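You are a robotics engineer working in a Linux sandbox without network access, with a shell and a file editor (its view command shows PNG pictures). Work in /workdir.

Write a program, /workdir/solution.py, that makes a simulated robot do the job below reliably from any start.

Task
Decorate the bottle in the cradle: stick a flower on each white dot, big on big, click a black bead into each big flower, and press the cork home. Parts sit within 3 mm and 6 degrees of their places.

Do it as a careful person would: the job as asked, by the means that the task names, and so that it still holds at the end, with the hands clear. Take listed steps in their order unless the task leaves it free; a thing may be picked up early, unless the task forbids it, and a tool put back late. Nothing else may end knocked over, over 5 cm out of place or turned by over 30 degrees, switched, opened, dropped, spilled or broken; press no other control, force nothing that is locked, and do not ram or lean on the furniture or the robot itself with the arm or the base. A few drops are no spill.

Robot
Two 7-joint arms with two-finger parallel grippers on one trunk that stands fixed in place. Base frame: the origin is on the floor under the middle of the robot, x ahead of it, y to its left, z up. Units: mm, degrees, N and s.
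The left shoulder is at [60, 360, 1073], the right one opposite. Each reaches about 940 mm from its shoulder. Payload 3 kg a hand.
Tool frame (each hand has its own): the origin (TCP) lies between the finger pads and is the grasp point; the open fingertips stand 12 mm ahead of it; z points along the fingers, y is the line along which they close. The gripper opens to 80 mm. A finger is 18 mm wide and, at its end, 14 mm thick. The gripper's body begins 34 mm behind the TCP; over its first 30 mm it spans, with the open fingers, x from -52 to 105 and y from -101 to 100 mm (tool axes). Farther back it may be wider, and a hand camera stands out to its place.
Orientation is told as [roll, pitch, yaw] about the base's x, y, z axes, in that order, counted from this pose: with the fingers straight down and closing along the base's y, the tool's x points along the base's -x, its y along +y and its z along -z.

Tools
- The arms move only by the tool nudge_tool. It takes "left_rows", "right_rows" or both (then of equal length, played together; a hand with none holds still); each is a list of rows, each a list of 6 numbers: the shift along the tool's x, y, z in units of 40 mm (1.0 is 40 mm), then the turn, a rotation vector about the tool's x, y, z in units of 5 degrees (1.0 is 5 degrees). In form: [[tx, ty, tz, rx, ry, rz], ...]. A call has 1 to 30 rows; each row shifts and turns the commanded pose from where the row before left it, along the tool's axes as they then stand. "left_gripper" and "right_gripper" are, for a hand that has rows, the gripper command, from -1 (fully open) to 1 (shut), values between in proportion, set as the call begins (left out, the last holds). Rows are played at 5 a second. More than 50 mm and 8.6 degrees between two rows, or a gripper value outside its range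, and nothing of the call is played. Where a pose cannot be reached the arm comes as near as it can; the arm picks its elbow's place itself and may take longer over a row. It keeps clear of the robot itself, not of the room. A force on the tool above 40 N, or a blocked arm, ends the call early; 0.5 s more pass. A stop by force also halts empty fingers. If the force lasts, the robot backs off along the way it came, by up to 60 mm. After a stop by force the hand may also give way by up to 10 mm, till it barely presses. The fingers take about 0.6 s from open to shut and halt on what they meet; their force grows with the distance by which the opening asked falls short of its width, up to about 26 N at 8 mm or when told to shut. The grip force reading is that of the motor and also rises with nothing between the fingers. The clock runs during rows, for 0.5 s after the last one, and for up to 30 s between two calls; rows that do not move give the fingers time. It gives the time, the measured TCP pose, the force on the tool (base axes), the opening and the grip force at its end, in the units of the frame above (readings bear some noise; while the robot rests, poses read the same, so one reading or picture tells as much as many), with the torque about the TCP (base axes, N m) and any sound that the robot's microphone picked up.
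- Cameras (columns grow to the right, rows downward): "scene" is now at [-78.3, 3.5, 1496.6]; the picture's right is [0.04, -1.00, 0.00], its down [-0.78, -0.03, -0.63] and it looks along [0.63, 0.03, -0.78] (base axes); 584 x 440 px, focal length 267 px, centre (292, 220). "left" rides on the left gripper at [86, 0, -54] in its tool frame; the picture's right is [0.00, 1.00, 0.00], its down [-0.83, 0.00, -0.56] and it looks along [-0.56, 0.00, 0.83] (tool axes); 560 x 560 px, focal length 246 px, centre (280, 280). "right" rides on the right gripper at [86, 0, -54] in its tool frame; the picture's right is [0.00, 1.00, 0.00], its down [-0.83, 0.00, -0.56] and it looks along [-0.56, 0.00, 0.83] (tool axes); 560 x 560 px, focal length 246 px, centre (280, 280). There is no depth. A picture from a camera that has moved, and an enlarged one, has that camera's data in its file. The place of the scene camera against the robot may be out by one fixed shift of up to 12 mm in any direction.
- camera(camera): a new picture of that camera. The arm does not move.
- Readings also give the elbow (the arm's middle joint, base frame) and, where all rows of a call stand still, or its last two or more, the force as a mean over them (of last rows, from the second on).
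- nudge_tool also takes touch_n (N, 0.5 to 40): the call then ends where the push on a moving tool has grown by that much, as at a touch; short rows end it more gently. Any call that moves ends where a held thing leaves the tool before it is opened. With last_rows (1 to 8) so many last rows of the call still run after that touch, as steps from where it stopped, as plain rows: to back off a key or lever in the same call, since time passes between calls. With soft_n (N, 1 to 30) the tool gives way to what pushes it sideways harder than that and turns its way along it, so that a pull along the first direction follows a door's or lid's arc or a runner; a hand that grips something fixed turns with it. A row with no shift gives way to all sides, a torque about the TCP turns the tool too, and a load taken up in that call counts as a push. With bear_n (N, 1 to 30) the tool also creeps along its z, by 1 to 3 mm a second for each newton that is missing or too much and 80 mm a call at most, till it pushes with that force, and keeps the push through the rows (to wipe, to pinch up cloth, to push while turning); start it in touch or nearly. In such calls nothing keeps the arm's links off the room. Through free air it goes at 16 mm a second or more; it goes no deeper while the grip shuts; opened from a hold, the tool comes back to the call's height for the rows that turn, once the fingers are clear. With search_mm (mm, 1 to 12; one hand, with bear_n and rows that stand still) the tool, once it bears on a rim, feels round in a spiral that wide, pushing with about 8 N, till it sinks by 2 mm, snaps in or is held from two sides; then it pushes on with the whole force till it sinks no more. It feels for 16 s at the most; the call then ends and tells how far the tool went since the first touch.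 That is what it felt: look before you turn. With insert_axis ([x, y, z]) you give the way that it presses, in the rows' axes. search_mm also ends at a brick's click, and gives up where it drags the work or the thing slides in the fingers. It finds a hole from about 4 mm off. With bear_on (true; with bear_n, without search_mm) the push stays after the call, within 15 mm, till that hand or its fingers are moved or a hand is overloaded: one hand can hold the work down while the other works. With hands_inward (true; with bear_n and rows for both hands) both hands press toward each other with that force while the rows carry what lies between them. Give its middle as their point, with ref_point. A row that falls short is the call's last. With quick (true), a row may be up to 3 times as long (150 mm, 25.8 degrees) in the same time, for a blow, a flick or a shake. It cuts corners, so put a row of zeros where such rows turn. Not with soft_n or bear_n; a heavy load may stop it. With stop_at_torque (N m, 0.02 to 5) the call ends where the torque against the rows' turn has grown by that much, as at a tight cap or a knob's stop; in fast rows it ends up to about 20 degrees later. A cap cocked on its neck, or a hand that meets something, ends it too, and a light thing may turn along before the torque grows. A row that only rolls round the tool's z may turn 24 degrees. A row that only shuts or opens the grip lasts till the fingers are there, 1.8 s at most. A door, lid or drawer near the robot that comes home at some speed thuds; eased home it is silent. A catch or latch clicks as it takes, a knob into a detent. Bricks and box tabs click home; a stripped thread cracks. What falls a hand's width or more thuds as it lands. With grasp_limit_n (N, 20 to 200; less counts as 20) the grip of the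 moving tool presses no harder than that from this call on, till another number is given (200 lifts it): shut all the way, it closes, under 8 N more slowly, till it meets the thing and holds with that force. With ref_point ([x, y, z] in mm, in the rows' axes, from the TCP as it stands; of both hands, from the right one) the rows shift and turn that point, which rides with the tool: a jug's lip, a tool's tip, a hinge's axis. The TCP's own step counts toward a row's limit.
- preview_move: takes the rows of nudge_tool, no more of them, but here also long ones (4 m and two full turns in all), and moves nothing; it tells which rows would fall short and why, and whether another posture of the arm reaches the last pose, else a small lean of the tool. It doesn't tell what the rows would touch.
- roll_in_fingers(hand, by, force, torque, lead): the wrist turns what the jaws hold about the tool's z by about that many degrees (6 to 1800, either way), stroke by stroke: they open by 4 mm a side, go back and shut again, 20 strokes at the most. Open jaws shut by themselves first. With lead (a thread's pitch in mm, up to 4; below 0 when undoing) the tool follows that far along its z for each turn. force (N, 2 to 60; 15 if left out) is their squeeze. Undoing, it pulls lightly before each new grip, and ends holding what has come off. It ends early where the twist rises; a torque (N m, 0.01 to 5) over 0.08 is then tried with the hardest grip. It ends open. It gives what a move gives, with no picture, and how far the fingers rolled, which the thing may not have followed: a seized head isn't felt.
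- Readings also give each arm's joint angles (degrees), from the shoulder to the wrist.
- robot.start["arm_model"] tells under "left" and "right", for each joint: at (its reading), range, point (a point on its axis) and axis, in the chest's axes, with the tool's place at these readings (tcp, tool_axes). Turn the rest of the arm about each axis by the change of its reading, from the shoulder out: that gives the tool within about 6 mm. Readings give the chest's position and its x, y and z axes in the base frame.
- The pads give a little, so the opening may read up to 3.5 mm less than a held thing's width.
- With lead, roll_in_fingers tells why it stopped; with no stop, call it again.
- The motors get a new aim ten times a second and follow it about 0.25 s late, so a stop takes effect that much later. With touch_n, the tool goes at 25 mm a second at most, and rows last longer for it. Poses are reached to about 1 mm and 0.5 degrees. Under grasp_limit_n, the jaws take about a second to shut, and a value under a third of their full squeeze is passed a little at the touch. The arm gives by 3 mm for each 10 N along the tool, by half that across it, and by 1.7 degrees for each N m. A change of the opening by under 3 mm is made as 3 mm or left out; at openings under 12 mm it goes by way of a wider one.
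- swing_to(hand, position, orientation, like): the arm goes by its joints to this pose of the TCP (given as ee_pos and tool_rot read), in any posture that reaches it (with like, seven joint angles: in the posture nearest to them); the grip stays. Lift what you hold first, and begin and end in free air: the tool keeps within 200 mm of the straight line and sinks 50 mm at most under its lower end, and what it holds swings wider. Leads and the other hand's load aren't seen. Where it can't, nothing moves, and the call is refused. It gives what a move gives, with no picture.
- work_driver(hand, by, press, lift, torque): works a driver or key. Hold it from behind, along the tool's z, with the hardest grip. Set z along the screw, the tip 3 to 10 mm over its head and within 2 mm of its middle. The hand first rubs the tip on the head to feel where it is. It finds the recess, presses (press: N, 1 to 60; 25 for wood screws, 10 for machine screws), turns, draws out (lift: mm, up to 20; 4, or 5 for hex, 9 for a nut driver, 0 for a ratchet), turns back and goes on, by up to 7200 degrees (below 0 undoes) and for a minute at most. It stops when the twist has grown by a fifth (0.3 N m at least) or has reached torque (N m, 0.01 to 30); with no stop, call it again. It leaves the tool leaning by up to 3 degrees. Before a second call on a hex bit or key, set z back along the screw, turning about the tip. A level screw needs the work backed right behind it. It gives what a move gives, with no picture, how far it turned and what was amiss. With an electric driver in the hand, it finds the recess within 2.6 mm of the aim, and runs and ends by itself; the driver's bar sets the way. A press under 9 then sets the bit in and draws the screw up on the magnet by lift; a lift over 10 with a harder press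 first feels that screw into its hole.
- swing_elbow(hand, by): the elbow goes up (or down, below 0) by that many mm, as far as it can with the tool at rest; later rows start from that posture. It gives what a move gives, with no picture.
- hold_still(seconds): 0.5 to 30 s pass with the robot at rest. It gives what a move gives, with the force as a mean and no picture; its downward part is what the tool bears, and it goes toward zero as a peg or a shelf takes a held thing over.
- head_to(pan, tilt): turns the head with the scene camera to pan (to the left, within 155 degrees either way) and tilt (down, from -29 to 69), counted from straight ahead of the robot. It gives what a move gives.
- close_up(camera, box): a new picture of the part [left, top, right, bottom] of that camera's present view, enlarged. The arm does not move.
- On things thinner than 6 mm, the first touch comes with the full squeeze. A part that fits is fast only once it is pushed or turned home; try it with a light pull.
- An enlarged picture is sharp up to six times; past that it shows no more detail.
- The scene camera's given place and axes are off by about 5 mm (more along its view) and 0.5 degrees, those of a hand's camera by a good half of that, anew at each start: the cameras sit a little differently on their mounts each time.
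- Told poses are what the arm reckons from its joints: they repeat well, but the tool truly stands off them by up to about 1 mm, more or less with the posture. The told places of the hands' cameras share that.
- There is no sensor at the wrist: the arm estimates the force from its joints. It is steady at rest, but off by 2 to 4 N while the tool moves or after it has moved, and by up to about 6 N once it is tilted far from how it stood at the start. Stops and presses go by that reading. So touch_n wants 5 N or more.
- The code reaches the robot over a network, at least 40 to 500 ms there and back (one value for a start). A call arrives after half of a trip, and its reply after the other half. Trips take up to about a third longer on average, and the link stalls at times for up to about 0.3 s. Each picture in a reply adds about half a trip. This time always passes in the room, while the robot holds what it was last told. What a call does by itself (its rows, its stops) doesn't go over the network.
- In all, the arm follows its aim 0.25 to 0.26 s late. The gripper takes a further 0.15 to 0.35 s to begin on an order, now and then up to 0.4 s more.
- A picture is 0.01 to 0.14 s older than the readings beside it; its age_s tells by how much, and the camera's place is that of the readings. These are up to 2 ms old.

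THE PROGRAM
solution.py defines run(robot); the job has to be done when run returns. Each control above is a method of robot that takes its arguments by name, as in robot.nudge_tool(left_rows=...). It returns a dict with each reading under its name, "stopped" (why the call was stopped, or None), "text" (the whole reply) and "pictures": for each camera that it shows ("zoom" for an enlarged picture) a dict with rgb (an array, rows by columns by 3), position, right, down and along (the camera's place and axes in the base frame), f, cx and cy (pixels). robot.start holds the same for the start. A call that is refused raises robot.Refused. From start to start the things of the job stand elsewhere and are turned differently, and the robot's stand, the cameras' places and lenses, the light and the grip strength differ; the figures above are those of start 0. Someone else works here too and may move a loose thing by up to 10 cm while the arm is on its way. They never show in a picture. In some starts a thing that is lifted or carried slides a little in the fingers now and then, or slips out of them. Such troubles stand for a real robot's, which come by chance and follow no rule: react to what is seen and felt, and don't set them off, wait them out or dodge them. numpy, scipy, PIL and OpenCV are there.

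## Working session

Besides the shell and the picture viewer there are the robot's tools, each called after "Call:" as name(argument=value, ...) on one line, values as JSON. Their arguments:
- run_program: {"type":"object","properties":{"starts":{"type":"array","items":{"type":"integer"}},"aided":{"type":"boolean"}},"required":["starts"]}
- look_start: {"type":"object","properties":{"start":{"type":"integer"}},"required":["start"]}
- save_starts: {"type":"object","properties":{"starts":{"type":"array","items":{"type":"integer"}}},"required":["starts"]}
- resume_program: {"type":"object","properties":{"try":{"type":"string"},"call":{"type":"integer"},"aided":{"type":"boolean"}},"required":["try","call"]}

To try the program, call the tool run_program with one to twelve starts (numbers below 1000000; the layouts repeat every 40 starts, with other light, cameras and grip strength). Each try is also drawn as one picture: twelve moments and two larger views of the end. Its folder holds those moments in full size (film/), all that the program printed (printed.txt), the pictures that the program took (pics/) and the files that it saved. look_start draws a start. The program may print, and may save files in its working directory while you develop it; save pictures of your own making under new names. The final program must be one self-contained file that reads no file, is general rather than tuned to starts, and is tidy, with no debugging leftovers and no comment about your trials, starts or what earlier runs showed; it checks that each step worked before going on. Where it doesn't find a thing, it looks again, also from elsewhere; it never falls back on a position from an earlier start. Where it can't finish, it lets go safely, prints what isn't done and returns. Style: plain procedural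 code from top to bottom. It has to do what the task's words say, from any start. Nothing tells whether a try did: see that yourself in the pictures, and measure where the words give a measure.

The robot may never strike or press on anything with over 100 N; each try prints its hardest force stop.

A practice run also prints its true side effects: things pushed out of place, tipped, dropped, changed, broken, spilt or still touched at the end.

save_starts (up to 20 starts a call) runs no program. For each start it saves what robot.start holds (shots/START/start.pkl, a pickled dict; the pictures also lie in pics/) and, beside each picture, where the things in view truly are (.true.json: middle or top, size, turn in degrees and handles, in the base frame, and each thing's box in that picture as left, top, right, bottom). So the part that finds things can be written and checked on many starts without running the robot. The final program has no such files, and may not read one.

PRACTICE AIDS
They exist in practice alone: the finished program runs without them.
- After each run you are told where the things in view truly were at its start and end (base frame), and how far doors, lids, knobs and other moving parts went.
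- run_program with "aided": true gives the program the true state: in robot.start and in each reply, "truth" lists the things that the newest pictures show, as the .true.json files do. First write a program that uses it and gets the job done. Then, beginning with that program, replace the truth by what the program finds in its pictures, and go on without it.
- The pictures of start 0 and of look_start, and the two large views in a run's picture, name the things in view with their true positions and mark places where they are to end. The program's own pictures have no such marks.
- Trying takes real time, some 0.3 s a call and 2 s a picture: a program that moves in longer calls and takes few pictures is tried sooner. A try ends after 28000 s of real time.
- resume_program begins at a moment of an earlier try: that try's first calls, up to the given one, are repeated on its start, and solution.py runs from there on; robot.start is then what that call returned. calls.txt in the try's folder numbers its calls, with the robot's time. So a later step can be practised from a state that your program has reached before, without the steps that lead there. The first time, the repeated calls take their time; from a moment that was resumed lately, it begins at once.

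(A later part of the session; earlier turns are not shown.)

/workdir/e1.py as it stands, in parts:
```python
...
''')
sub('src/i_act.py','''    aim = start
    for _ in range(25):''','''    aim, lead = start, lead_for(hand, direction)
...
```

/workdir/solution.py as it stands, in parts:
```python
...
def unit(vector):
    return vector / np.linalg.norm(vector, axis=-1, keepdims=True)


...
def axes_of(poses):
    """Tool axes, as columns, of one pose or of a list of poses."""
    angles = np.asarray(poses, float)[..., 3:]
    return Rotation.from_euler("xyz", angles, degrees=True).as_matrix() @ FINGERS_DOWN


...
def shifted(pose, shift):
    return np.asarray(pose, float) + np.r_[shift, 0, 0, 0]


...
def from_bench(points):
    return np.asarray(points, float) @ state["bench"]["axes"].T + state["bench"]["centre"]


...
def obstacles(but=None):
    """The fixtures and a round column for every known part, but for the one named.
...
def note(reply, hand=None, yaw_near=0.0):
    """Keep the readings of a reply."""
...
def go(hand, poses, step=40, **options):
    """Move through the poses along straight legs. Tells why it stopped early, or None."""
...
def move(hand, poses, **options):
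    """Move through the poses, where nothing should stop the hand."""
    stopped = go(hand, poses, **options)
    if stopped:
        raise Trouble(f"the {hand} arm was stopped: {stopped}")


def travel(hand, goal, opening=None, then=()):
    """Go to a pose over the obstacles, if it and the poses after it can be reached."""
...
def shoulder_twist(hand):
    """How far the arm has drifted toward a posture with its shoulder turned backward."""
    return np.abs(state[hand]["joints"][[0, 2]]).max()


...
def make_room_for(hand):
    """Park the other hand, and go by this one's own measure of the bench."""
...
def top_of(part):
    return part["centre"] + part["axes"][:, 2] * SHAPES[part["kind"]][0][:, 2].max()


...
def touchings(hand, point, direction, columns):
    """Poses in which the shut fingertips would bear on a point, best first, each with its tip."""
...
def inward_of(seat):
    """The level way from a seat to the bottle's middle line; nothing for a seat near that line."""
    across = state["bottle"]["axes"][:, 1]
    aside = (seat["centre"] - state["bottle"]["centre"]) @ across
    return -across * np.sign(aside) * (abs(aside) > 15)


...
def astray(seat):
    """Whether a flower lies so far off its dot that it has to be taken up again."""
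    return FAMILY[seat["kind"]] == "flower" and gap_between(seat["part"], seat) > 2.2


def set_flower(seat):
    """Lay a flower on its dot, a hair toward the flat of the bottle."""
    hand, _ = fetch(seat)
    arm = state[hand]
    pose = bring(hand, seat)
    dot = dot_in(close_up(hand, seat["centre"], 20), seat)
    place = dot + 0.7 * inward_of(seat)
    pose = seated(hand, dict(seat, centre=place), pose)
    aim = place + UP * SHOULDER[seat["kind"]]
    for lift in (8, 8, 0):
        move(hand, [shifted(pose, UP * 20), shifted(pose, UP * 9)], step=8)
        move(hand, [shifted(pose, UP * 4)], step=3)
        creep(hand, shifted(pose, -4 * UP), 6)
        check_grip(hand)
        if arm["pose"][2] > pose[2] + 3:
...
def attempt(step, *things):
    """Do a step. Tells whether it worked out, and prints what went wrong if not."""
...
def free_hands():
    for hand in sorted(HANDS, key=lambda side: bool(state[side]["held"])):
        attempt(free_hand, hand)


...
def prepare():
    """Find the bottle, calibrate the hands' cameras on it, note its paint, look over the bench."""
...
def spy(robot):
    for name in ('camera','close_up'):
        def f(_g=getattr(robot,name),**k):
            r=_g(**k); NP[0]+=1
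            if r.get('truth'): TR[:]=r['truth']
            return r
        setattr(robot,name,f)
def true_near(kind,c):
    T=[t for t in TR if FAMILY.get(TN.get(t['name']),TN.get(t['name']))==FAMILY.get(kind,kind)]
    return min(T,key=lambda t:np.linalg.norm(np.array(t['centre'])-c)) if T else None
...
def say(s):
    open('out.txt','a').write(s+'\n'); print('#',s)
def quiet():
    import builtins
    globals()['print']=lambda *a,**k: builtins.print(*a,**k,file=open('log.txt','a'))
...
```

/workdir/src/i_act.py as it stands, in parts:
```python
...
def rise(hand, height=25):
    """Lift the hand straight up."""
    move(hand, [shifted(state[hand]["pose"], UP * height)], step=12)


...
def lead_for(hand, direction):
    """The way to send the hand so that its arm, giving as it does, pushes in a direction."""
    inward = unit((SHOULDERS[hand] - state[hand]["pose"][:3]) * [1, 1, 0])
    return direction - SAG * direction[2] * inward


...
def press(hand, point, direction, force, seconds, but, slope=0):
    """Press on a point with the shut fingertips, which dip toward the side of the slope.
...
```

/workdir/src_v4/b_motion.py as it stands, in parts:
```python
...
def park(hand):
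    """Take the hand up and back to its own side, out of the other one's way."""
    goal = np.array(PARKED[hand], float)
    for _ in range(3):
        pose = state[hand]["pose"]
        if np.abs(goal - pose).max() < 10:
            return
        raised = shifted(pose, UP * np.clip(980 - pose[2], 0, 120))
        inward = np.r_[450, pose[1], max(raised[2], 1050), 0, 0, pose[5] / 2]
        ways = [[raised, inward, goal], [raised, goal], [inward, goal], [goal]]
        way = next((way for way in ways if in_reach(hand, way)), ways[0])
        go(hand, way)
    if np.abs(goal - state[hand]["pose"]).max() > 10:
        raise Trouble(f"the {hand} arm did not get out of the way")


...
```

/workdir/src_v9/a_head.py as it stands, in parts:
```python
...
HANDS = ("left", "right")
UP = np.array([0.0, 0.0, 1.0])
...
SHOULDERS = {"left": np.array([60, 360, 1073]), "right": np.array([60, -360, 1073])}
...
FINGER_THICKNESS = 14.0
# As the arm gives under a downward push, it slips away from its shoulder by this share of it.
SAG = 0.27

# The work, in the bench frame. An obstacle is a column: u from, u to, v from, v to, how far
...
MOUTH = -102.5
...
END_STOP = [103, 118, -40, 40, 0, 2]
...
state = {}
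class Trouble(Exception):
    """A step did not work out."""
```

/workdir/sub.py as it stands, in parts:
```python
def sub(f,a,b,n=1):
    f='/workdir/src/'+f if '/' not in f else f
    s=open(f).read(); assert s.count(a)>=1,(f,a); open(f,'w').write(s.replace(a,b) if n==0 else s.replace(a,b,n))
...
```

```bash
cd /workdir; cat runs/031_start3/out.txt | cut -c1-420 | head -20; cat runs/033_*/out.txt | cut -c1-170 | sort | head -70; sed -n 11,28p dev/exlib.py; sed -n 99,150p dev/exlib.py
```

```text
scan u47 right lean toward v -0.3: -34.9:21.18 -31.9:22.38 -29.8:22.88 -27.9:22.80 -25.9:22.80 -24.2:23.00 -22.3:23.00 -19.8:22.90 -17.6:22.99 -15.1:22.67 -7.6:22.99 0.2:22.90 8.3:22.99 15.5:22.86 18.1:22.99 20.6:22.79 22.7:22.68 23.3:22.79 26.0:22.89 28.6:21.48 29.8:21.41 32.0:20.71 34.7:20.21
scan u47 left lean toward v -0.5: 35.3:20.08 31.8:20.88 30.3:21.27 28.0:22.49 25.6:22.59 24.2:22.68 22.7:22.69 20.1:22.68 17.9:22.69 14.9:22.77 7.9:22.68 -0.3:22.78 -8.1:22.78 -14.8:22.59 -18.4:22.68 -19.5:22.99 -21.7:22.58 -24.4:22.67 -25.9:22.69 -27.7:22.69 -30.5:21.78 -32.0:20.87 -35.5:20.08
scan u0 right lean toward v -0.3: -34.3:21.08 -32.4:21.48 -30.2:22.61 -27.7:22.86 -25.8:22.98 -24.1:22.68 -21.9:23.08 -20.3:22.78 -17.7:22.98 -15.0:22.88 -8.2:22.99 0.6:22.79 8.6:22.89 15.0:22.79 18.1:22.99 20.0:22.89 21.8:22.99 24.5:22.99 26.1:22.79 27.6:22.79 30.3:21.69 31.8:21.19 35.0:20.49
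edge back l put(-0.4,0.5) xv0.9 felt(-0.2,0.1,12.8) loose dir(-1.0,0.0) n4 moved 1.3 slid 1.5 f1 from(-0.4,0.9) q0.87
edge back l put(0.7,0.8) xv0.9 felt(0.1,-0.1,13.9) loose dir(1.0,-0.0) n3 moved 1.6 slid 1.5 f0 from(0.1,1.2) q0.97
edge back r put(-0.1,0.0) xv-0.9 felt(0.3,-0.5,13.6) loose dir(1.0,-0.0) n3 moved 1.5 slid 1.5 f1 from(-1.2,-0.7) q0.97
edge back r put(-0.2,-0.7) xv-0.9 felt(2.8,1.7,12.6) loose dir(1.0,0.0) n3 moved 2.1 slid 2.3 f0 from(-1.3,-0.3) q0.97
edge back r put(0.1,-0.3) xv-0.9 felt(-1.0,-0.4,13.6) STUCK dir(-1.0,0.0) n5 moved 1.9 slid 0.4 f2 from(0.2,0.0) q0.92
edge back r put(0.7,-0.5) xv-0.9 felt(1.0,1.3,12.8) loose dir(-1.0,-0.1) n5 moved 2.2 slid 2.2 f-0 from(0.6,0.2) q0.91
edge front l put(-0.7,0.3) xv-0.9 felt(0.7,0.2,13.2) loose dir(1.0,-0.0) n4 moved 2.0 slid 1.6 f-1 from(-1.1,0.2) q0.97
edge front r put(0.4,-1.1) xv0.9 felt(-0.9,-1.0,12.5) loose dir(-1.0,-0.0) n4 moved 1.4 slid 1.7 f1 from(1.0,-2.4) q0.99
edge front r put(1.0,0.2) xv0.9 felt(0.4,-0.1,14.7) loose dir(-1.0,0.0) n4 moved 2.4 slid 2.0 f4 from(0.8,0.1) q0.98
g0 back l put(1.1,1.4)  loose dir(1.0,-0.0) n5 moved 1.7 slid 1.7 f-0 from(1.1,1.5) q0.97
g0 back l put(2.0,1.5)  loose dir(1.0,-0.0) n4 moved 1.4 slid 1.8 f-0 from(1.7,1.9) q0.97
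g0 back r put(-0.2,0.5)  loose dir(-1.0,-0.1) n3 moved 1.4 slid 1.3 f1 from(0.1,0.4) q0.91
g0 back r put(0.0,-0.7)  loose dir(1.0,-0.0) n4 moved 2.5 slid 2.1 f0 from(-0.4,-1.0) q0.97
g0 back r put(0.2,1.2)  loose dir(-1.0,-0.0) n3 moved 1.5 slid 1.2 f-0 from(0.5,1.0) q0.92
g0 back r put(0.4,1.1)  loose dir(1.0,0.0) n3 moved 1.6 slid 1.6 f-1 from(0.0,0.6) q0.97
g0 front l put(-0.2,0.3)  loose dir(1.0,-0.0) n4 moved 2.0 slid 2.2 f-0 from(-0.6,0.5) q0.97
g0 front r put(0.5,1.0)  loose dir(-1.0,-0.0) n5 moved 1.7 slid 1.8 f1 from(0.9,0.6) q0.98
g0 front r put(1.2,1.5)  loose dir(-1.0,0.0) n4 moved 1.9 slid 2.0 f-0 from(1.9,1.3) q0.98
gin back l put(0.4,0.3)  loose dir(1.0,-0.0) n5 moved 1.9 slid 2.0 f1 from(0.0,0.6) q0.97
gin back l put(0.5,1.1)  loose dir(1.0,-0.0) n3 moved 2.5 slid 2.8 f0 from(0.1,1.3) q0.97
gin back r put(0.2,0.4)  loose dir(-1.0,-0.1) n4 moved 1.4 slid 1.5 f-1 from(0.4,0.1) q0.91
gin back r put(0.5,-0.1)  loose dir(-1.0,0.0) n5 moved 1.8 slid 1.7 f-1 from(0.8,-0.4) q0.93
gin back r put(0.9,-0.3)  loose dir(-1.0,0.0) n5 moved 1.8 slid 2.2 f2 from(1.3,-0.5) q0.94
gin back r put(0.9,0.2)  loose dir(1.0,0.0) n3 moved 1.5 slid 1.7 f-1 from(0.5,-0.2) q0.97
gin front l put(0.5,-0.5)  loose dir(1.0,-0.0) n4 moved 3.0 slid 3.0 f-0 from(0.0,-0.3) q0.97
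gin front r put(0.1,0.9)  loose dir(-1.0,-0.0) n4 moved 1.4 slid 1.4 f2 from(0.6,0.5) q0.98
gin front r put(0.3,-0.4)  loose dir(-1.0,0.0) n5 moved 2.5 slid 2.3 f1 from(0.8,-0.7) q0.98
gout back l put(0.3,1.2)  loose dir(1.0,-0.0) n4 moved 1.5 slid 1.9 f-0 from(-0.1,1.5) q0.97
gout back l put(0.5,0.5)  loose dir(1.0,-0.0) n4 moved 1.5 slid 1.7 f0 from(0.3,0.9) q0.97
gout back r put(0.0,1.2)  loose dir(-1.0,-0.0) n4 moved 1.4 slid 1.8 f-2 from(0.3,1.0) q0.93
gout back r put(0.3,0.2)  loose dir(1.0,0.0) n3 moved 1.7 slid 1.5 f-1 from(0.0,-0.2) q0.97
gout back r put(0.4,1.4)  loose dir(-1.0,0.0) n3 moved 1.3 slid 0.8 f0 from(0.7,1.3) q0.92
gout back r put(0.6,1.6)  loose dir(-1.0,-0.0) n5 moved 1.8 slid 2.2 f1 from(0.9,1.4) q0.91
gout front l put(0.7,0.6)  loose dir(1.0,-0.0) n4 moved 3.0 slid 3.2 f-0 from(0.2,0.7) q0.97
gout front r put(0.3,-0.5)  loose dir(1.0,-0.0) n4 moved 1.6 slid 1.8 f-0 from(-0.1,-0.8) q0.97
gout front r put(0.8,1.7)  loose dir(-1.0,-0.0) n4 moved 1.8 slid 1.7 f-1 from(1.3,1.3) q0.99
t10 back l put(-0.4,0.7) xv1.0 felt(-0.1,-0.2,11.9) loose dir(1.0,-0.0) n4 moved 2.3 slid 2.3 f-1 from(-0.4,1.8) q0.97
t10 back l put(0.4,0.4) xv1.0 felt(-1.5,2.3,12.1) STUCK dir(-1.0,0.0) n5 moved 1.7 slid 0.5 f0 from(0.8,1.2) q0.84
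t10 back r put(-0.4,-0.7) xv-1.0 felt(-1.9,-2.5,12.5) STUCK dir(-1.0,-0.0) n4 moved 1.4 slid 0.3 f2 from(-0.9,-0.7) q0.88
t10 back r put(0.0,-0.3) xv-1.0 felt(-0.3,-2.6,12.3) STUCK dir(1.0,-0.0) n5 moved 1.5 slid 0.3 f2 from(-0.3,-0.2) q0.95
t10 back r put(0.3,-0.0) xv-1.0 felt(-0.6,-1.7,13.4) STUCK dir(-1.0,0.0) n4 moved 1.9 slid 0.3 f0 from(0.6,0.6) q0.92
t10 back r put(0.4,-0.1) xv-1.0 felt(-1.9,-0.6,13.2) STUCK dir(1.0,0.0) n4 moved 1.9 slid 0.1 f2 from(-0.0,0.4) q0.97
t10 front l put(-0.1,1.0) xv-1.0 felt(-0.4,0.4,12.2) loose dir(1.0,-0.0) n5 moved 2.4 slid 2.6 f-0 from(-0.1,1.0) q0.96
t10 front r put(0.0,0.4) xv1.0 felt(-2.2,-2.0,13.0) STUCK dir(-1.0,-0.0) n4 moved 1.6 slid 0.3 f3 from(0.5,-0.1) q0.98
t10 front r put(0.1,-0.5) xv1.0 felt(-1.5,-1.2,13.2) STUCK dir(1.0,-0.0) n5 moved 1.8 slid 0.2 f1 from(-0.2,-0.9) q0.97
t3 back l put(-0.3,0.4) xv1.0 felt(-0.5,-0.1,13.1) loose dir(1.0,-0.0) n4 moved 1.6 slid 1.8 f-0 from(-0.9,1.3) q0.96
t3 back l put(0.6,0.6) xv1.0 felt(-0.5,-0.4,12.2) loose dir(-1.0,0.0) n5 moved 1.8 slid 2.3 f1 from(-0.2,1.9) q0.87
t3 back r put(-0.3,-0.5) xv-1.0 felt(-1.4,-0.6,12.6) STUCK dir(1.0,-0.0) n5 moved 1.3 slid 0.0 f4 from(-0.7,-0.2) q0.97
t3 back r put(-0.4,0.0) xv-1.0 felt(-0.3,2.2,12.7) loose dir(-1.0,-0.0) n4 moved 2.0 slid 2.1 f1 from(-1.5,-0.3) q0.93
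t3 back r put(-0.6,-0.6) xv-1.0 felt(-0.7,-1.0,13.9) STUCK dir(-1.0,-0.0) n5 moved 2.4 slid 0.6 f0 from(-0.3,0.5) q0.86
t3 back r put(0.7,-0.4) xv-1.0 felt(0.9,-1.3,12.9) loose dir(-1.0,0.0) n4 moved 2.1 slid 1.9 f0 from(1.3,-0.7) q0.93
t3 front l put(-1.4,0.7) xv-1.0 felt(-0.2,-0.2,12.9) loose dir(-1.0,0.0) n5 moved 2.3 slid 2.4 f1 from(-1.2,0.9) q0.98
t3 front r put(0.6,-0.2) xv1.0 felt(-2.2,-1.8,13.3) STUCK dir(-1.0,-0.0) n5 moved 2.0 slid 0.4 f1 from(1.0,-0.6) q0.98
t3 front r put(1.3,-0.7) xv1.0 felt(-0.4,-0.9,14.5) loose dir(-1.0,0.0) n3 moved 1.3 slid 1.1 f-1 from(1.7,-1.5) q0.98
t6 back l put(-0.6,-0.3) xv1.0 felt(0.9,-0.7,13.3) STUCK dir(-1.0,0.0) n4 moved 1.9 slid 0.5 f2 from(1.3,0.7) q0.86
t6 back l put(0.7,0.4) xv1.0 felt(-0.2,1.0,12.1) loose dir(1.0,-0.0) n3 moved 1.7 slid 1.7 f0 from(0.6,1.0) q0.97
t6 back r put(-0.1,0.0) xv-1.0 felt(-1.5,-0.1,12.2) STUCK dir(1.0,0.0) n4 moved 2.1 slid 0.1 f1 from(-0.5,0.1) q0.97
t6 back r put(-0.3,-0.5) xv-1.0 felt(-0.2,0.4,13.1) STUCK dir(1.0,0.0) n4 moved 2.3 slid 0.2 f1 from(-0.6,0.6) q0.97
t6 back r put(-0.6,-0.3) xv-1.0 felt(-0.7,-0.3,12.6) STUCK dir(-1.0,0.0) n6 moved 3.0 slid 0.7 f2 from(-0.4,0.1) q0.89
t6 back r put(0.3,0.2) xv-1.0 felt(-2.2,-1.3,13.2) STUCK dir(-1.0,0.0) n4 moved 2.0 slid 0.4 f4 from(0.6,0.5) q0.91
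t6 front l put(-0.2,-0.1) xv1.0 felt(-3.2,1.5,13.7) STUCK dir(-1.0,0.0) n5 moved 2.2 slid 0.5 f1 from(0.4,-0.4) q0.97
t6 front r put(0.1,0.1) xv1.0 felt(-2.0,-0.6,13.9) STUCK dir(-1.0,0.0) n5 moved 1.4 slid 0.5 f3 from(1.2,-0.6) q0.96
t6 front r put(0.4,-0.6) xv1.0 felt(-1.6,-0.4,12.6) STUCK dir(-1.0,-0.0) n4 moved 1.7 slid 0.1 f3 from(0.8,-1.1) q0.99
def put(seat,du=0,dv=0,grip_force=0,touch=6,tilt=0):
    hand=fetch(seat); arm=state[hand]
    pose=bring(hand,seat)
    view = close_up(hand, seat["centre"], 20)
    dot=seat['dot']=find_circle(view, smooth_colours(view)[0], seat["centre"], seat["radius"], 5)[0]
    dot=dot+state['bench']['axes'][:,1]*dv*np.sign(to_bench(dot)[1])+state['bench']['axes'][:,0]*du
    pose=seated(hand,dict(seat,centre=dot,axes=turn(state['bench']['axes'][:,0]*tilt*np.sign(to_bench(dot)[1]))),pose)
    move(hand,[shifted(pose,UP*20),shifted(pose,UP*9)],step=8)
    move(hand,[shifted(pose,UP*4)],step=3)
    arm['idle force']=arm['force']
    if touch: creep(hand,shifted(pose,-4*UP),touch)
    else: move(hand,[shifted(pose,UP*1)],step=1)
    if grip_force:
        bear(hand,-UP,grip_force,10); note(state['robot'].hold_still(seconds=3)); bear(hand,-UP,5,10)
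    f=in_room(arm['held'],arm['pose'])
    let_go(hand)
    seat['part']=dict(f,centre=np.r_[f['centre'][:2],dot[2]+4.5])
    return hand
def nudge_test(hand,seat,prefer):
    arm=state[hand]; c=seat['part']['centre'].copy(); c[2]=seat['centre'][2]
    R=9+(14 if seat['kind']=='big' else 9)+1.5
    u,v=state['bench']['axes'].T[:2]
    cands=[]
    for a in range(0,360,15):
        d=turn(UP*a)@prefer; yaw=np.degrees(np.arctan2(d[1],d[0]))+180
        for y in (yaw-720,yaw-360,yaw):
            if abs(y)<260: cands.append((pose_with(c-d*R+UP*2.5,np.array([0,0,12.]),0,0,y),d,min(a,360-a)/20))
    poses=np.array([k[0] for k in cands])
    cost=np.array([k[2] for k in cands])+np.where(clearance(poses,0,obstacles(seat['part']))>1.5,0,np.inf)+strain(hand,poses)
    for k in cheapest(cost,10):
        pose,d,_=cands[k]
        if travel(hand,shifted(pose,UP*18),0,[pose]): break
    else: return None,'no nudge pose'
    move(hand,[pose],step=5); f0=arm['force']; a=where(hand,seat); d2=(d@state['bottle']['axes'])[:2]
    for n in range(2,12):
        move(hand,[shifted(pose,d*(0.8+0.7*n))],step=1)
        z=where(hand,seat)
        if (z['at']-a['at'])@d2>1.3: break
    f=-(arm['force']-f0)@d
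    move(hand,[shifted(arm['pose'],-2*d)],step=2); rise(hand,18)
    fl,sl=(z['at']-a['at'])@d2,(z['off']-a['off'])@d2
    stuck=sl<0.4*fl
    return stuck,'%s dir%s n%d moved %.1f slid %.1f f%.0f from%s q%.2f'%('STUCK' if stuck else 'loose',fmt(d2),n,fl,sl,f,fmt(a['off']),min(a['q'],z['q']))
def gentle(hand,seat,F,s,tilt=0,off=0,lean=0):
    arm=state[hand]; top=seat['part']['centre']+UP*4.5
    u,v=state['bench']['axes'].T[:2]; side=np.sign(seat['uv'][1])
    ways=touchings(hand,top,-turn(u*tilt*side)@UP,obstacles(seat['part']))
    if off:
        ways=[(shifted(p,-v*side*off),t) for p,t in ways if abs(axes_of(p)[:,0]@v)>0.9]+ways
    if lean:
        P=np.array([pose_with(top+UP-v*side*1.5,np.array([-9*np.sign(p),0,12.]),0,p,y) for p in (lean,-lean) for y in range(-260,261,5)])
        P=P[np.abs(axes_of(P)[:,:,1]@u)>0.97]
        ways=[(P[k],0) for k in cheapest(pose_costs(hand,P,0,obstacles(seat['part'])),10)]
    for pose,tip in ways:
        if travel(hand,shifted(pose,12*UP),0,[pose]): break
    else: raise Trouble('no press pose')
    move(hand,[shifted(pose,4*UP)],step=3); arm['idle force']=arm['force']
    creep(hand,shifted(pose,-6*UP),5)
    bear(hand,-UP,F,25)
    note(state['robot'].hold_still(seconds=s)); felt=arm['force']-arm['idle force']
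    move(hand,[shifted(arm['pose'],12*UP)],step=2)
    return 'xv%.1f felt%s'%(axes_of(pose)[:,0]@v*side,fmt(felt))
```

```bash
cd /workdir; cp src_v9/i_act.py src/i_act.py; cat > e2.py <<'EOF'
from sub import *
sub('src/i_act.py','''    inward = unit((SHOULDERS[hand] - state[hand]["pose"][:3]) * [1, 1, 0])
    return direction - SAG * direction[2] * inward
''','''    pose = state[hand]["pose"]
    inward, fingers = unit((SHOULDERS[hand] - pose[:3]) * [1, 1, 0]), axes_of(pose)[:, 2]
    return direction - direction[2] * (SAG * inward - LENGTHWISE * fingers[2] * fingers * [1, 1, 0])
''')
sub('src/a_head.py','''# As the arm gives under a downward push, it slips away from its shoulder by this share of it.
SAG = 0.27
''','''# As the arm gives under a downward push, it slips away from its shoulder by one share of that
# give, and back along its fingers by another.
SAG = 0.27
LENGTHWISE = 0.25
''')
EOF
PYTHONPATH=/workdir python3 e2.py
cat > dev/ex26.py <<'EOF'
import random
def jolt():
    along=state['bench']['axes'][:,0]
    d=(state['bottle']['centre']-HOME[0])@along
    hand,way,point=('right',-along,from_bench([END_STOP[1]+2,0,-8])) if d>-3 else ('left',along,from_bench([MOUTH-2,0,6]))
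    make_room_for(hand)
    for pose,_ in touchings(hand,point,way,obstacles()):
        back=shifted(pose,-24*way)
        if travel(hand,shifted(back,15*UP),0,[back,shifted(pose,8*way)]):
            move(hand,[back],step=8); go(hand,[shifted(pose,9*way)],step=40); go(hand,[back],step=10); rise(hand,50); return hand
    raise Trouble('no jolt')
HOME=[]
VARS=[(2.5,0.7),(4,0.7),(5.2,0.7),(4,1.7),(5.2,1.7),(2.5,1.7)]
def run(robot):
    spy(robot); quiet()
    state.clear()
    state.update({"robot": robot, "loose": [], "passed over": [], "seats": [], "snapped": False})
    for hand in HANDS:
        state[hand] = {"pose": np.zeros(6), "mount": np.zeros(9), "held": None}
    note(robot.start); prepare(); HOME.append(state['bottle']['centre'].copy())
    S=state['seats']=state['seats'][3:5]
    real_hold=robot.hold_still; T=[0]
    def hold(seconds):
        r=real_hold(seconds=seconds)
        if seconds==3:
            robot.camera(camera=state['busy']); T[0]=true_near('small',state[state['busy']]['pose'][:3])['tilt']
        return r
    robot.hold_still=hold
    w=random.SystemRandom().randrange(6)
    for n in range(7):
        off,inw=VARS[(n+w)%6]; txt={}
        for k,seat in enumerate(S):
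            globals()['PLACE_IN']=inw
            for t in range(3):
                state.update({"tried": [], "snapped": False, "last seen": None,'now':seat})
                ok=attempt(set_flower,seat); free_hands()
                if not ok or shoulder_twist(state["busy"]) > 100: attempt(park,state['busy'])
                attempt(check_work)
                if ok and seat['part']: break
            if not seat['part']: continue
            l0=seat['lie'].copy(); info={}
            def step(hand,seat):
                part,inward=seat['part'],inward_of(seat); point=top_of(part)+off*inward
                d=press(hand,point,-UP,20,3,part,0*inward)
                info.update(d=d,hand=hand,pitch=state[hand]['pose'][4]); return d is not None
            if n or k:
                attempt(with_either_hand,step,seat); free_hands(); attempt(check_work)
            if seat['part']: txt[k]=('%s off %.1f in %.1f %s%d depth %.1f tilt %d put %s press %s'%('BF'[k],off,inw,info.get('hand','-')[0],info.get('pitch',0),info.get('d') or 0,T[0],l0.round(1),(seat['lie']-l0).round(1)),seat['lie'].copy())
            else: say('%s off %.1f in %.1f LOST'%('BF'[k],off,inw))
        b=state['bottle']['centre'].copy()
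        attempt(jolt); attempt(check_work)
        for k in txt:
            say('R '+txt[k][0]+' jolt %.0f %s'%((state['bottle']['centre']-b)@state['bench']['axes'][:,0],(S[k]['lie']-txt[k][1]).round(1)))
        if not any(s['part'] for s in S): break
EOF
./mk.sh ex26; sed -i 's/place = dot + 0.7 \* inward_of(seat)/place = dot + PLACE_IN * inward_of(seat)/; s/gap_between(seat\["part"\], seat) > 2.2/gap_between(seat["part"], seat) > 3.2/' solution.py; grep -n "PLACE_IN\|> 3.2" solution.py
```

```text
1694:    return FAMILY[seat["kind"]] == "flower" and gap_between(seat["part"], seat) > 3.2
1703:    place = dot + PLACE_IN * inward_of(seat)
2164:            globals()['PLACE_IN']=inw
```

Call:
run_program(starts=[111,31,71,151], aided=true)

```text
start 111: the program ran to its end; ended at 1554 s after 864 calls; force stops 0; side effects: none; picture: runs/055_start111/film.png
truly, at the start (base frame, mm): big resin flower middle [749.0, -48.0, 773.0], turned 169.0 degrees; big resin flower middle [837.0, -316.0, 764.0], turned -56.0 degrees; big resin flower middle [695.0, -259.0, 771.0], turned 81.0 degrees; small resin flower middle [848.0, -88.0, 774.0], turned 148.0 degrees; small resin flower middle [706.0, 115.0, 773.0], turned -33.0 degrees; small resin flower middle [685.0, 41.0, 764.0], turned 177.0 degrees; centre bead middle [686.0, 188.0, 766.0], turned 73.0 degrees; centre bead middle [767.0, 44.0, 775.0], turned 123.0 degrees; centre bead middle [793.0, 337.0, 766.0], turned 85.0 degrees; bottle cork middle [854.0, 276.0, 785.0], turned -180.0 degrees; stem-painted bottle middle [850.0, 57.0, 791.0], turned 0.0 degrees; flower project board middle [820.0, 30.0, 776.0], turned -90.0 degrees
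truly, at the end (base frame, mm): big resin flower middle [750.0, -42.0, 773.0], turned 169.0 degrees; big resin flower middle [837.0, -316.0, 764.0], turned -56.0 degrees; small resin flower middle [875.0, 18.0, 817.0], turned 96.0 degrees; small resin flower middle [707.0, 121.0, 773.0], turned -33.0 degrees; small resin flower middle [826.0, -3.0, 817.0], turned -7.0 degrees; centre bead middle [686.0, 188.0, 766.0], turned 73.0 degrees; centre bead middle [769.0, 49.0, 775.0], turned -59.0 degrees; centre bead middle [793.0, 362.0, 766.0], turned -93.0 degrees; bottle cork middle [855.0, 283.0, 785.0], turned -179.0 degrees; stem-painted bottle middle [851.0, 64.0, 791.0], turned 0.0 degrees; flower project board middle [821.0, 37.0, 776.0], turned -90.0 degrees; money plant middle [1061.0, -156.0, 842.0], turned -90.0 degrees; plant jar middle [1046.0, -143.0, 804.0], turned -90.0 degrees; test card middle [1020.0, 260.0, 760.0], turned -85.0 degrees; banding wheel plate middle [1170.0, 60.0, 809.0], turned to -0.0 degrees (shut 0.0, open 180.0); banding wheel middle [1170.0, 60.0, 777.0], turned -90.0 degrees
truly, parts that move: banding wheel plate turns from 0 (shut) to 180 (open) degrees: -0 at the start, -0 to -0 on the way, -0 at the end; fan vanes turns from 0 (shut) to 180 (open) degrees: 0 at the start, 0 to 0 on the way, 0 at the end; fan speed dial turns from 0 (shut) to 120 (open) degrees: 0 at the start, 0 to 0 on the way, 0 at the end; paint case lid turns from 0 (shut) to 180 (open) degrees: 180 at the start, 180 to 180 on the way, 180 at the end

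start 31: the program ran to its end; ended at 1268 s after 884 calls; force stops 1, the hardest at 40 N; side effects: none; picture: runs/055_start31/film.png
truly, at the start (base frame, mm): big resin flower middle [749.0, -48.0, 773.0], turned 169.0 degrees; big resin flower middle [837.0, -316.0, 764.0], turned -56.0 degrees; big resin flower middle [695.0, -259.0, 771.0], turned 81.0 degrees; small resin flower middle [848.0, -88.0, 774.0], turned 148.0 degrees; small resin flower middle [706.0, 115.0, 773.0], turned -33.0 degrees; small resin flower middle [685.0, 41.0, 764.0], turned 177.0 degrees; centre bead middle [686.0, 188.0, 766.0], turned 73.0 degrees; centre bead middle [767.0, 44.0, 775.0], turned 123.0 degrees; centre bead middle [793.0, 337.0, 766.0], turned 85.0 degrees; bottle cork middle [854.0, 276.0, 785.0], turned -180.0 degrees; stem-painted bottle middle [850.0, 57.0, 791.0], turned 0.0 degrees; flower project board middle [820.0, 30.0, 776.0], turned -90.0 degrees
truly, at the end (base frame, mm): big resin flower middle [749.0, -44.0, 773.0], turned 169.0 degrees; big resin flower middle [690.0, -255.0, 769.0], turned 92.0 degrees; small resin flower middle [875.0, 15.0, 817.0], turned 95.0 degrees; small resin flower middle [706.0, 119.0, 773.0], turned -33.0 degrees; small resin flower middle [823.0, -6.0, 817.0], turned 150.0 degrees; centre bead middle [686.0, 188.0, 766.0], turned 73.0 degrees; centre bead middle [768.0, 46.0, 775.0], turned -60.0 degrees; centre bead middle [794.0, 359.0, 766.0], turned -96.0 degrees; bottle cork middle [854.0, 281.0, 785.0], turned -179.0 degrees; stem-painted bottle middle [849.0, 62.0, 791.0], turned 0.0 degrees; flower project board middle [820.0, 35.0, 776.0], turned -90.0 degrees; money plant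 middle [1061.0, -156.0, 842.0], turned -90.0 degrees; plant jar middle [1046.0, -143.0, 804.0], turned -90.0 degrees; test card middle [1020.0, 260.0, 760.0], turned -85.0 degrees; banding wheel plate middle [1170.0, 60.0, 809.0], turned to -0.0 degrees (shut 0.0, open 180.0); banding wheel middle [1170.0, 60.0, 777.0], turned -90.0 degrees
truly, parts that move: banding wheel plate turns from 0 (shut) to 180 (open) degrees: -0 at the start, -0 to -0 on the way, -0 at the end; fan vanes turns from 0 (shut) to 180 (open) degrees: 0 at the start, 0 to 0 on the way, 0 at the end; fan speed dial turns from 0 (shut) to 120 (open) degrees: 0 at the start, 0 to 0 on the way, 0 at the end; paint case lid turns from 0 (shut) to 180 (open) degrees: 180 at the start, 180 to 180 on the way, 180 at the end

start 71: the program ran to its end; ended at 1692 s after 999 calls; force stops 1, the hardest at 40 N; side effects: none; picture: runs/055_start71/film.png
truly, at the start (base frame, mm): big resin flower middle [749.0, -48.0, 773.0], turned 169.0 degrees; big resin flower middle [837.0, -316.0, 764.0], turned -56.0 degrees; big resin flower middle [695.0, -259.0, 771.0], turned 81.0 degrees; small resin flower middle [848.0, -88.0, 774.0], turned 148.0 degrees; small resin flower middle [706.0, 115.0, 773.0], turned -33.0 degrees; small resin flower middle [685.0, 41.0, 764.0], turned 177.0 degrees; centre bead middle [686.0, 188.0, 766.0], turned 73.0 degrees; centre bead middle [767.0, 44.0, 775.0], turned 123.0 degrees; centre bead middle [793.0, 337.0, 766.0], turned 85.0 degrees; bottle cork middle [854.0, 276.0, 785.0], turned -180.0 degrees; stem-painted bottle middle [850.0, 57.0, 791.0], turned 0.0 degrees; flower project board middle [820.0, 30.0, 776.0],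 turned -90.0 degrees
truly, at the end (base frame, mm): big resin flower middle [750.0, -41.0, 773.0], turned 169.0 degrees; small resin flower middle [801.0, -191.0, 775.0], turned 18.0 degrees; small resin flower middle [879.0, 17.0, 817.0], turned -82.0 degrees; small resin flower middle [824.0, -2.0, 817.0], turned 150.0 degrees; centre bead middle [686.0, 188.0, 766.0], turned 73.0 degrees; centre bead middle [769.0, 49.0, 775.0], turned -60.0 degrees; centre bead middle [794.0, 362.0, 766.0], turned -96.0 degrees; bottle cork middle [854.0, 284.0, 785.0], turned -179.0 degrees; stem-painted bottle middle [851.0, 66.0, 791.0], turned 1.0 degrees; flower project board middle [820.0, 39.0, 776.0], turned -90.0 degrees; money plant middle [1061.0, -156.0, 842.0], turned -90.0 degrees; plant jar middle [1046.0, -143.0, 804.0], turned -90.0 degrees; test card middle [1020.0, 260.0, 760.0], turned -85.0 degrees; banding wheel plate middle [1170.0, 60.0, 809.0], turned to -0.0 degrees (shut 0.0, open 180.0); banding wheel middle [1170.0, 60.0, 777.0], turned -90.0 degrees; colour chart middle [1166.0, -119.0, 763.0], turned -90.0 degrees
truly, parts that move: banding wheel plate turns from 0 (shut) to 180 (open) degrees: -0 at the start, -0 to -0 on the way, -0 at the end; fan vanes turns from 0 (shut) to 180 (open) degrees: 0 at the start, 0 to 0 on the way, 0 at the end; paint case lid turns from 0 (shut) to 180 (open) degrees: 180 at the start, 180 to 180 on the way, 180 at the end

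start 151: the program ran to its end; ended at 1483 s after 999 calls; force stops 1, the hardest at 40 N; side effects: none; picture: runs/055_start151/film.png
truly, at the start (base frame, mm): big resin flower middle [749.0, -48.0, 773.0], turned 169.0 degrees; big resin flower middle [837.0, -316.0, 764.0], turned -56.0 degrees; big resin flower middle [695.0, -259.0, 771.0], turned 81.0 degrees; small resin flower middle [848.0, -88.0, 774.0], turned 148.0 degrees; small resin flower middle [706.0, 115.0, 773.0], turned -33.0 degrees; small resin flower middle [685.0, 41.0, 764.0], turned 177.0 degrees; centre bead middle [686.0, 188.0, 766.0], turned 73.0 degrees; centre bead middle [767.0, 44.0, 775.0], turned 123.0 degrees; centre bead middle [793.0, 337.0, 766.0], turned 85.0 degrees; bottle cork middle [854.0, 276.0, 785.0], turned -180.0 degrees
truly, at the end (base frame, mm): big resin flower middle [749.0, -45.0, 773.0], turned 169.0 degrees; big resin flower middle [837.0, -316.0, 764.0], turned -56.0 degrees; big resin flower middle [689.0, -255.0, 769.0], turned 90.0 degrees; small resin flower middle [823.0, -6.0, 817.0], turned 78.0 degrees; small resin flower middle [705.0, 119.0, 773.0], turned -33.0 degrees; small resin flower middle [877.0, 16.0, 817.0], turned 134.0 degrees; centre bead middle [686.0, 188.0, 766.0], turned 73.0 degrees; centre bead middle [767.0, 46.0, 775.0], turned -55.0 degrees; bottle cork middle [853.0, 280.0, 785.0], turned -180.0 degrees; stem-painted bottle middle [850.0, 61.0, 791.0], turned 0.0 degrees; flower project board middle [820.0, 34.0, 776.0], turned -90.0 degrees; test card middle [1020.0, 260.0, 760.0], turned -85.0 degrees; money plant middle [1061.0, -156.0, 842.0], turned -90.0 degrees; plant jar middle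 [1046.0, -143.0, 804.0], turned -90.0 degrees; banding wheel plate middle [1170.0, 60.0, 809.0], turned to -0.0 degrees (shut 0.0, open 180.0); banding wheel middle [1170.0, 60.0, 777.0], turned -90.0 degrees
truly, parts that move: banding wheel plate turns from 0 (shut) to 180 (open) degrees: -0 at the start, -0 to -0 on the way, -0 at the end; fan vanes turns from 0 (shut) to 180 (open) degrees: 0 at the start, 0 to 0 on the way, 0 at the end; paint case lid turns from 0 (shut) to 180 (open) degrees: 180 at the start, 180 to 180 on the way, 180 at the end
```

```bash
cd /workdir; for d in runs/055_*; do grep "^R \|LOST" $d/out.txt | sed "s/^R //; s/$/ ${d##*start}/"; done | sort; grep -h "^!" runs/055_*/out.txt | sort | uniq -c
```

```text
B off 2.5 in 0.7 -0 depth 0.0 tilt 0 put [-0.  -0.3] press [0. 0.] jolt -4 [0.9 0.1] 151
B off 2.5 in 0.7 -0 depth 0.0 tilt 0 put [0.3 0.4] press [0. 0.] jolt -3 [0.7 0. ] 71
B off 2.5 in 0.7 l39 depth 0.8 tilt 0 put [ 0.3 -0.9] press [ 0.1 -1.4] jolt 3 [-0.4  0.1] 111
B off 2.5 in 0.7 l39 depth 0.8 tilt 0 put [-0.  -0.6] press [-0.6  0.4] jolt -4 [ 0.9 -0. ] 31
B off 2.5 in 0.7 l40 depth 0.8 tilt 2 put [0.2 0.1] press [1.1 0.6] jolt -6 [1.6 0.1] 71
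B off 2.5 in 0.7 l40 depth 1.0 tilt 0 put [-0.  -0.1] press [-0.8 -0.2] jolt 1 [-0.3 -0. ] 151
B off 2.5 in 1.7 l39 depth 0.1 tilt 1 put [ 0.6 -1.3] press [-0.3 -0.4] jolt 2 [-0.   0.1] 71
B off 2.5 in 1.7 l40 depth 0.3 tilt 0 put [ 0.7 -1.4] press [-0.   0.2] jolt -5 [0.7 0. ] 111
B off 2.5 in 1.7 l40 depth 0.6 tilt 0 put [ 0.4 -1.4] press [ 0.7 -1. ] jolt 3 [-0.8  0. ] 31
B off 2.5 in 1.7 l40 depth 0.6 tilt 1 put [ 0.  -1.4] press [-0.5  0.5] jolt 2 [-0.5  0.2] 151
B off 4.0 in 0.7 l39 depth 0.8 tilt 1 put [0.3 0.1] press [ 0.1 -0.4] jolt 2 [-0.5 -0. ] 151
B off 4.0 in 0.7 l39 depth 1.1 tilt 1 put [-0.1 -0.7] press [-0.1  0.8] jolt 1 [-0.5  0.2] 71
B off 4.0 in 0.7 l40 depth 0.7 tilt 1 put [-0.3 -0.3] press [-0.6 -0.1] jolt 4 [-0.9  0.1] 31
B off 4.0 in 0.7 l40 depth 1.0 tilt 1 put [-0.2 -0.8] press [-0.4 -1.2] jolt -5 [ 1.  -0.2] 111
B off 4.0 in 1.7 -0 depth 0.0 tilt 0 put [-0.1 -1.7] press [0. 0.] jolt -4 [ 0.9 -0.1] 111
B off 4.0 in 1.7 l40 depth 0.1 tilt 0 put [ 0.4 -1.7] press [-0.1 -0.8] jolt 3 [-0.1  0.1] 151
B off 4.0 in 1.7 l40 depth 0.1 tilt 0 put [ 0.6 -1.9] press [-0.6 -0.5] jolt -5 [0.1 0. ] 111
B off 4.0 in 1.7 l40 depth 0.8 tilt 0 put [-0.3 -1.3] press [-1.4  0.3] jolt 5 [-1.4  0. ] 71
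B off 4.0 in 1.7 l40 depth 0.8 tilt 1 put [ 0.3 -0.5] press [-0.8 -0.8] jolt 4 [-0.8  0.1] 31
B off 5.2 in 0.7 l39 depth 0.7 tilt 1 put [ 0.3 -0.4] press [ 0.1 -1.2] jolt -4 [0.8 0. ] 31
B off 5.2 in 0.7 l40 depth 0.8 tilt 1 put [-0.3 -0.4] press [0.3 0.8] jolt -6 [2.  0.3] 71
B off 5.2 in 0.7 l40 depth 0.9 tilt 1 put [ 0.3 -0.1] press [ 0.6 -0.5] jolt -3 [1.1 0.1] 151
B off 5.2 in 0.7 l40 depth 0.9 tilt 1 put [ 0.3 -0.8] press [ 0.4 -1.5] jolt 5 [-0.8  0.1] 111
B off 5.2 in 1.7 -0 depth 0.0 tilt 0 put [ 0.4 -2.2] press [0. 0.] jolt -4 [ 0.5 -0.1] 31
B off 5.2 in 1.7 l39 depth 0.6 tilt 0 put [ 0.6 -1.1] press [-0.8 -0.6] jolt -3 [0.8 0. ] 71
B off 5.2 in 1.7 l39 depth 1.0 tilt 1 put [ 0.6 -1.8] press [ 0.3 -0.6] jolt 5 [-0.   0.1] 111
B off 5.2 in 1.7 l40 depth 0.6 tilt 0 put [ 0.1 -0.6] press [ 0.1 -1.5] jolt -8 [ 1.4 -0. ] 151
B off 5.2 in 1.7 l40 depth 0.7 tilt 1 put [ 0.4 -1.2] press [-0.4 -0.2] jolt -3 [1.2 0.2] 31
F off 2.5 in 0.7 l30 depth 0.2 tilt 0 put [-0.6  0.6] press [-0.3 -0.6] jolt -3 [ 0.9 -0.1] 71
F off 2.5 in 0.7 r29 depth 0.5 tilt 1 put [1.  0.6] press [ 0.2 -0.6] jolt -4 [ 0.9 -0.1] 31
F off 2.5 in 0.7 r30 depth -0.0 tilt 0 put [0.3 1. ] press [ 0.1 -0.7] jolt -4 [ 0.9 -0.1] 151
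F off 2.5 in 0.7 r30 depth -0.1 tilt 0 put [0.5 1.3] press [ 0.2 -0.1] jolt 3 [-0.2  0.1] 111
F off 2.5 in 0.7 r30 depth 0.6 tilt 1 put [ 0.5 -0.7] press [ 0.1 -0.5] jolt -6 [1.  0.1] 71
F off 2.5 in 0.7 r30 depth 0.7 tilt 0 put [ 1.1 -0.5] press [ 0.9 -0.6] jolt 1 [-0.7  0.1] 151
F off 2.5 in 1.7 r30 depth -0.3 tilt 0 put [1.8 1.5] press [-0.1 -0. ] jolt 3 [-0.5  0.1] 31
F off 2.5 in 1.7 r30 depth 0.0 tilt 0 put [1.1 1.9] press [ 0.1 -0.1] jolt -5 [ 0. -0.] 111
F off 2.5 in 1.7 r30 depth 0.4 tilt 0 put [ 1.7 -0.6] press [-0.7 -0.4] jolt 2 [-0.8  0.2] 151
F off 2.5 in 1.7 r30 depth 0.5 tilt 1 put [ 1.8 -0.2] press [-0.2 -0.8] jolt 2 [-0.8  0.1] 71
F off 4.0 in 0.7 l29 depth 0.3 tilt 0 put [0.4 0.9] press [ 0.1 -0.1] jolt -5 [0.1 0. ] 111
F off 4.0 in 0.7 r29 depth -0.1 tilt 0 put [ 0.7 -1.3] press [-0.4  0.8] jolt 1 [-0.4 -0.5] 71
F off 4.0 in 0.7 r29 depth 0.3 tilt 0 put [-0.2 -0.1] press [-0.2 -0.4] jolt 4 [-1.2  0.2] 31
F off 4.0 in 0.7 r30 depth -0.1 tilt 0 put [ 1.3 -0.8] press [ 0.  -1.1] jolt 2 [-1.2  0.2] 151
F off 4.0 in 1.7 l30 depth 0.1 tilt 0 put [0.5 1.4] press [-0.1  0.1] jolt -4 [ 0.2 -0.2] 111
F off 4.0 in 1.7 l30 depth 0.1 tilt 0 put [0.6 1.5] press [ 0.1 -0.1] jolt -5 [ 0.1 -0.1] 111
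F off 4.0 in 1.7 r30 depth -0.1 tilt 0 put [1.8 0.3] press [-1.2 -0.7] jolt 3 [-0.7  0.2] 151
F off 4.0 in 1.7 r30 depth -0.2 tilt 0 put [0.2 0.3] press [-0.6  0.7] jolt 5 [-0.3  0.2] 71
F off 4.0 in 1.7 r30 depth 0.6 tilt 1 put [ 0.9 -0.4] press [1.6 0.4] jolt 4 [-1.3  0.3] 31
F off 5.2 in 0.7 r29 depth 0.1 tilt 0 put [1.2 0.6] press [0. 0.] jolt 5 [-0.3  0.1] 111
F off 5.2 in 0.7 r30 depth -0.0 tilt 0 put [ 0.4 -0.4] press [-0.5  0.1] jolt -6 [ 1.2 -0.6] 71
F off 5.2 in 0.7 r30 depth -0.1 tilt 0 put [ 1.9 -1.2] press [ 0.3 -0.6] jolt -3 [0.9 0. ] 151
F off 5.2 in 0.7 r30 depth -0.3 tilt 0 put [-0.2 -0.6] press [0.3 0.5] jolt -4 [ 0.8 -0.1] 31
F off 5.2 in 1.7 l29 depth 0.6 tilt 1 put [0.2 1.2] press [ 0.2 -0.7] jolt -4 [ 0.9 -0.2] 31
F off 5.2 in 1.7 r29 depth -0.0 tilt 1 put [0.2 0.8] press [0.4 0.3] jolt -3 [ 0.  -0.2] 71
F off 5.2 in 1.7 r29 depth 0.1 tilt 0 put [0.2 1.5] press [ 0.  -0.1] jolt 5 [-0.3  0.3] 111
F off 5.2 in 1.7 r30 depth -0.0 tilt 0 put [1.4 0.4] press [-0.2 -1.1] jolt -3 [0.9 0. ] 31
F off 5.2 in 1.7 r30 depth -0.5 tilt 0 put [0.9 1.2] press [0. 0.] jolt -8 [-0.1  0. ] 151
      1 ! put_aside: the right arm was stopped: stopped in row 17 (right hand): the held thing left the tool; t
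      6 ! set_flower: the flower did not get down to its dot
```

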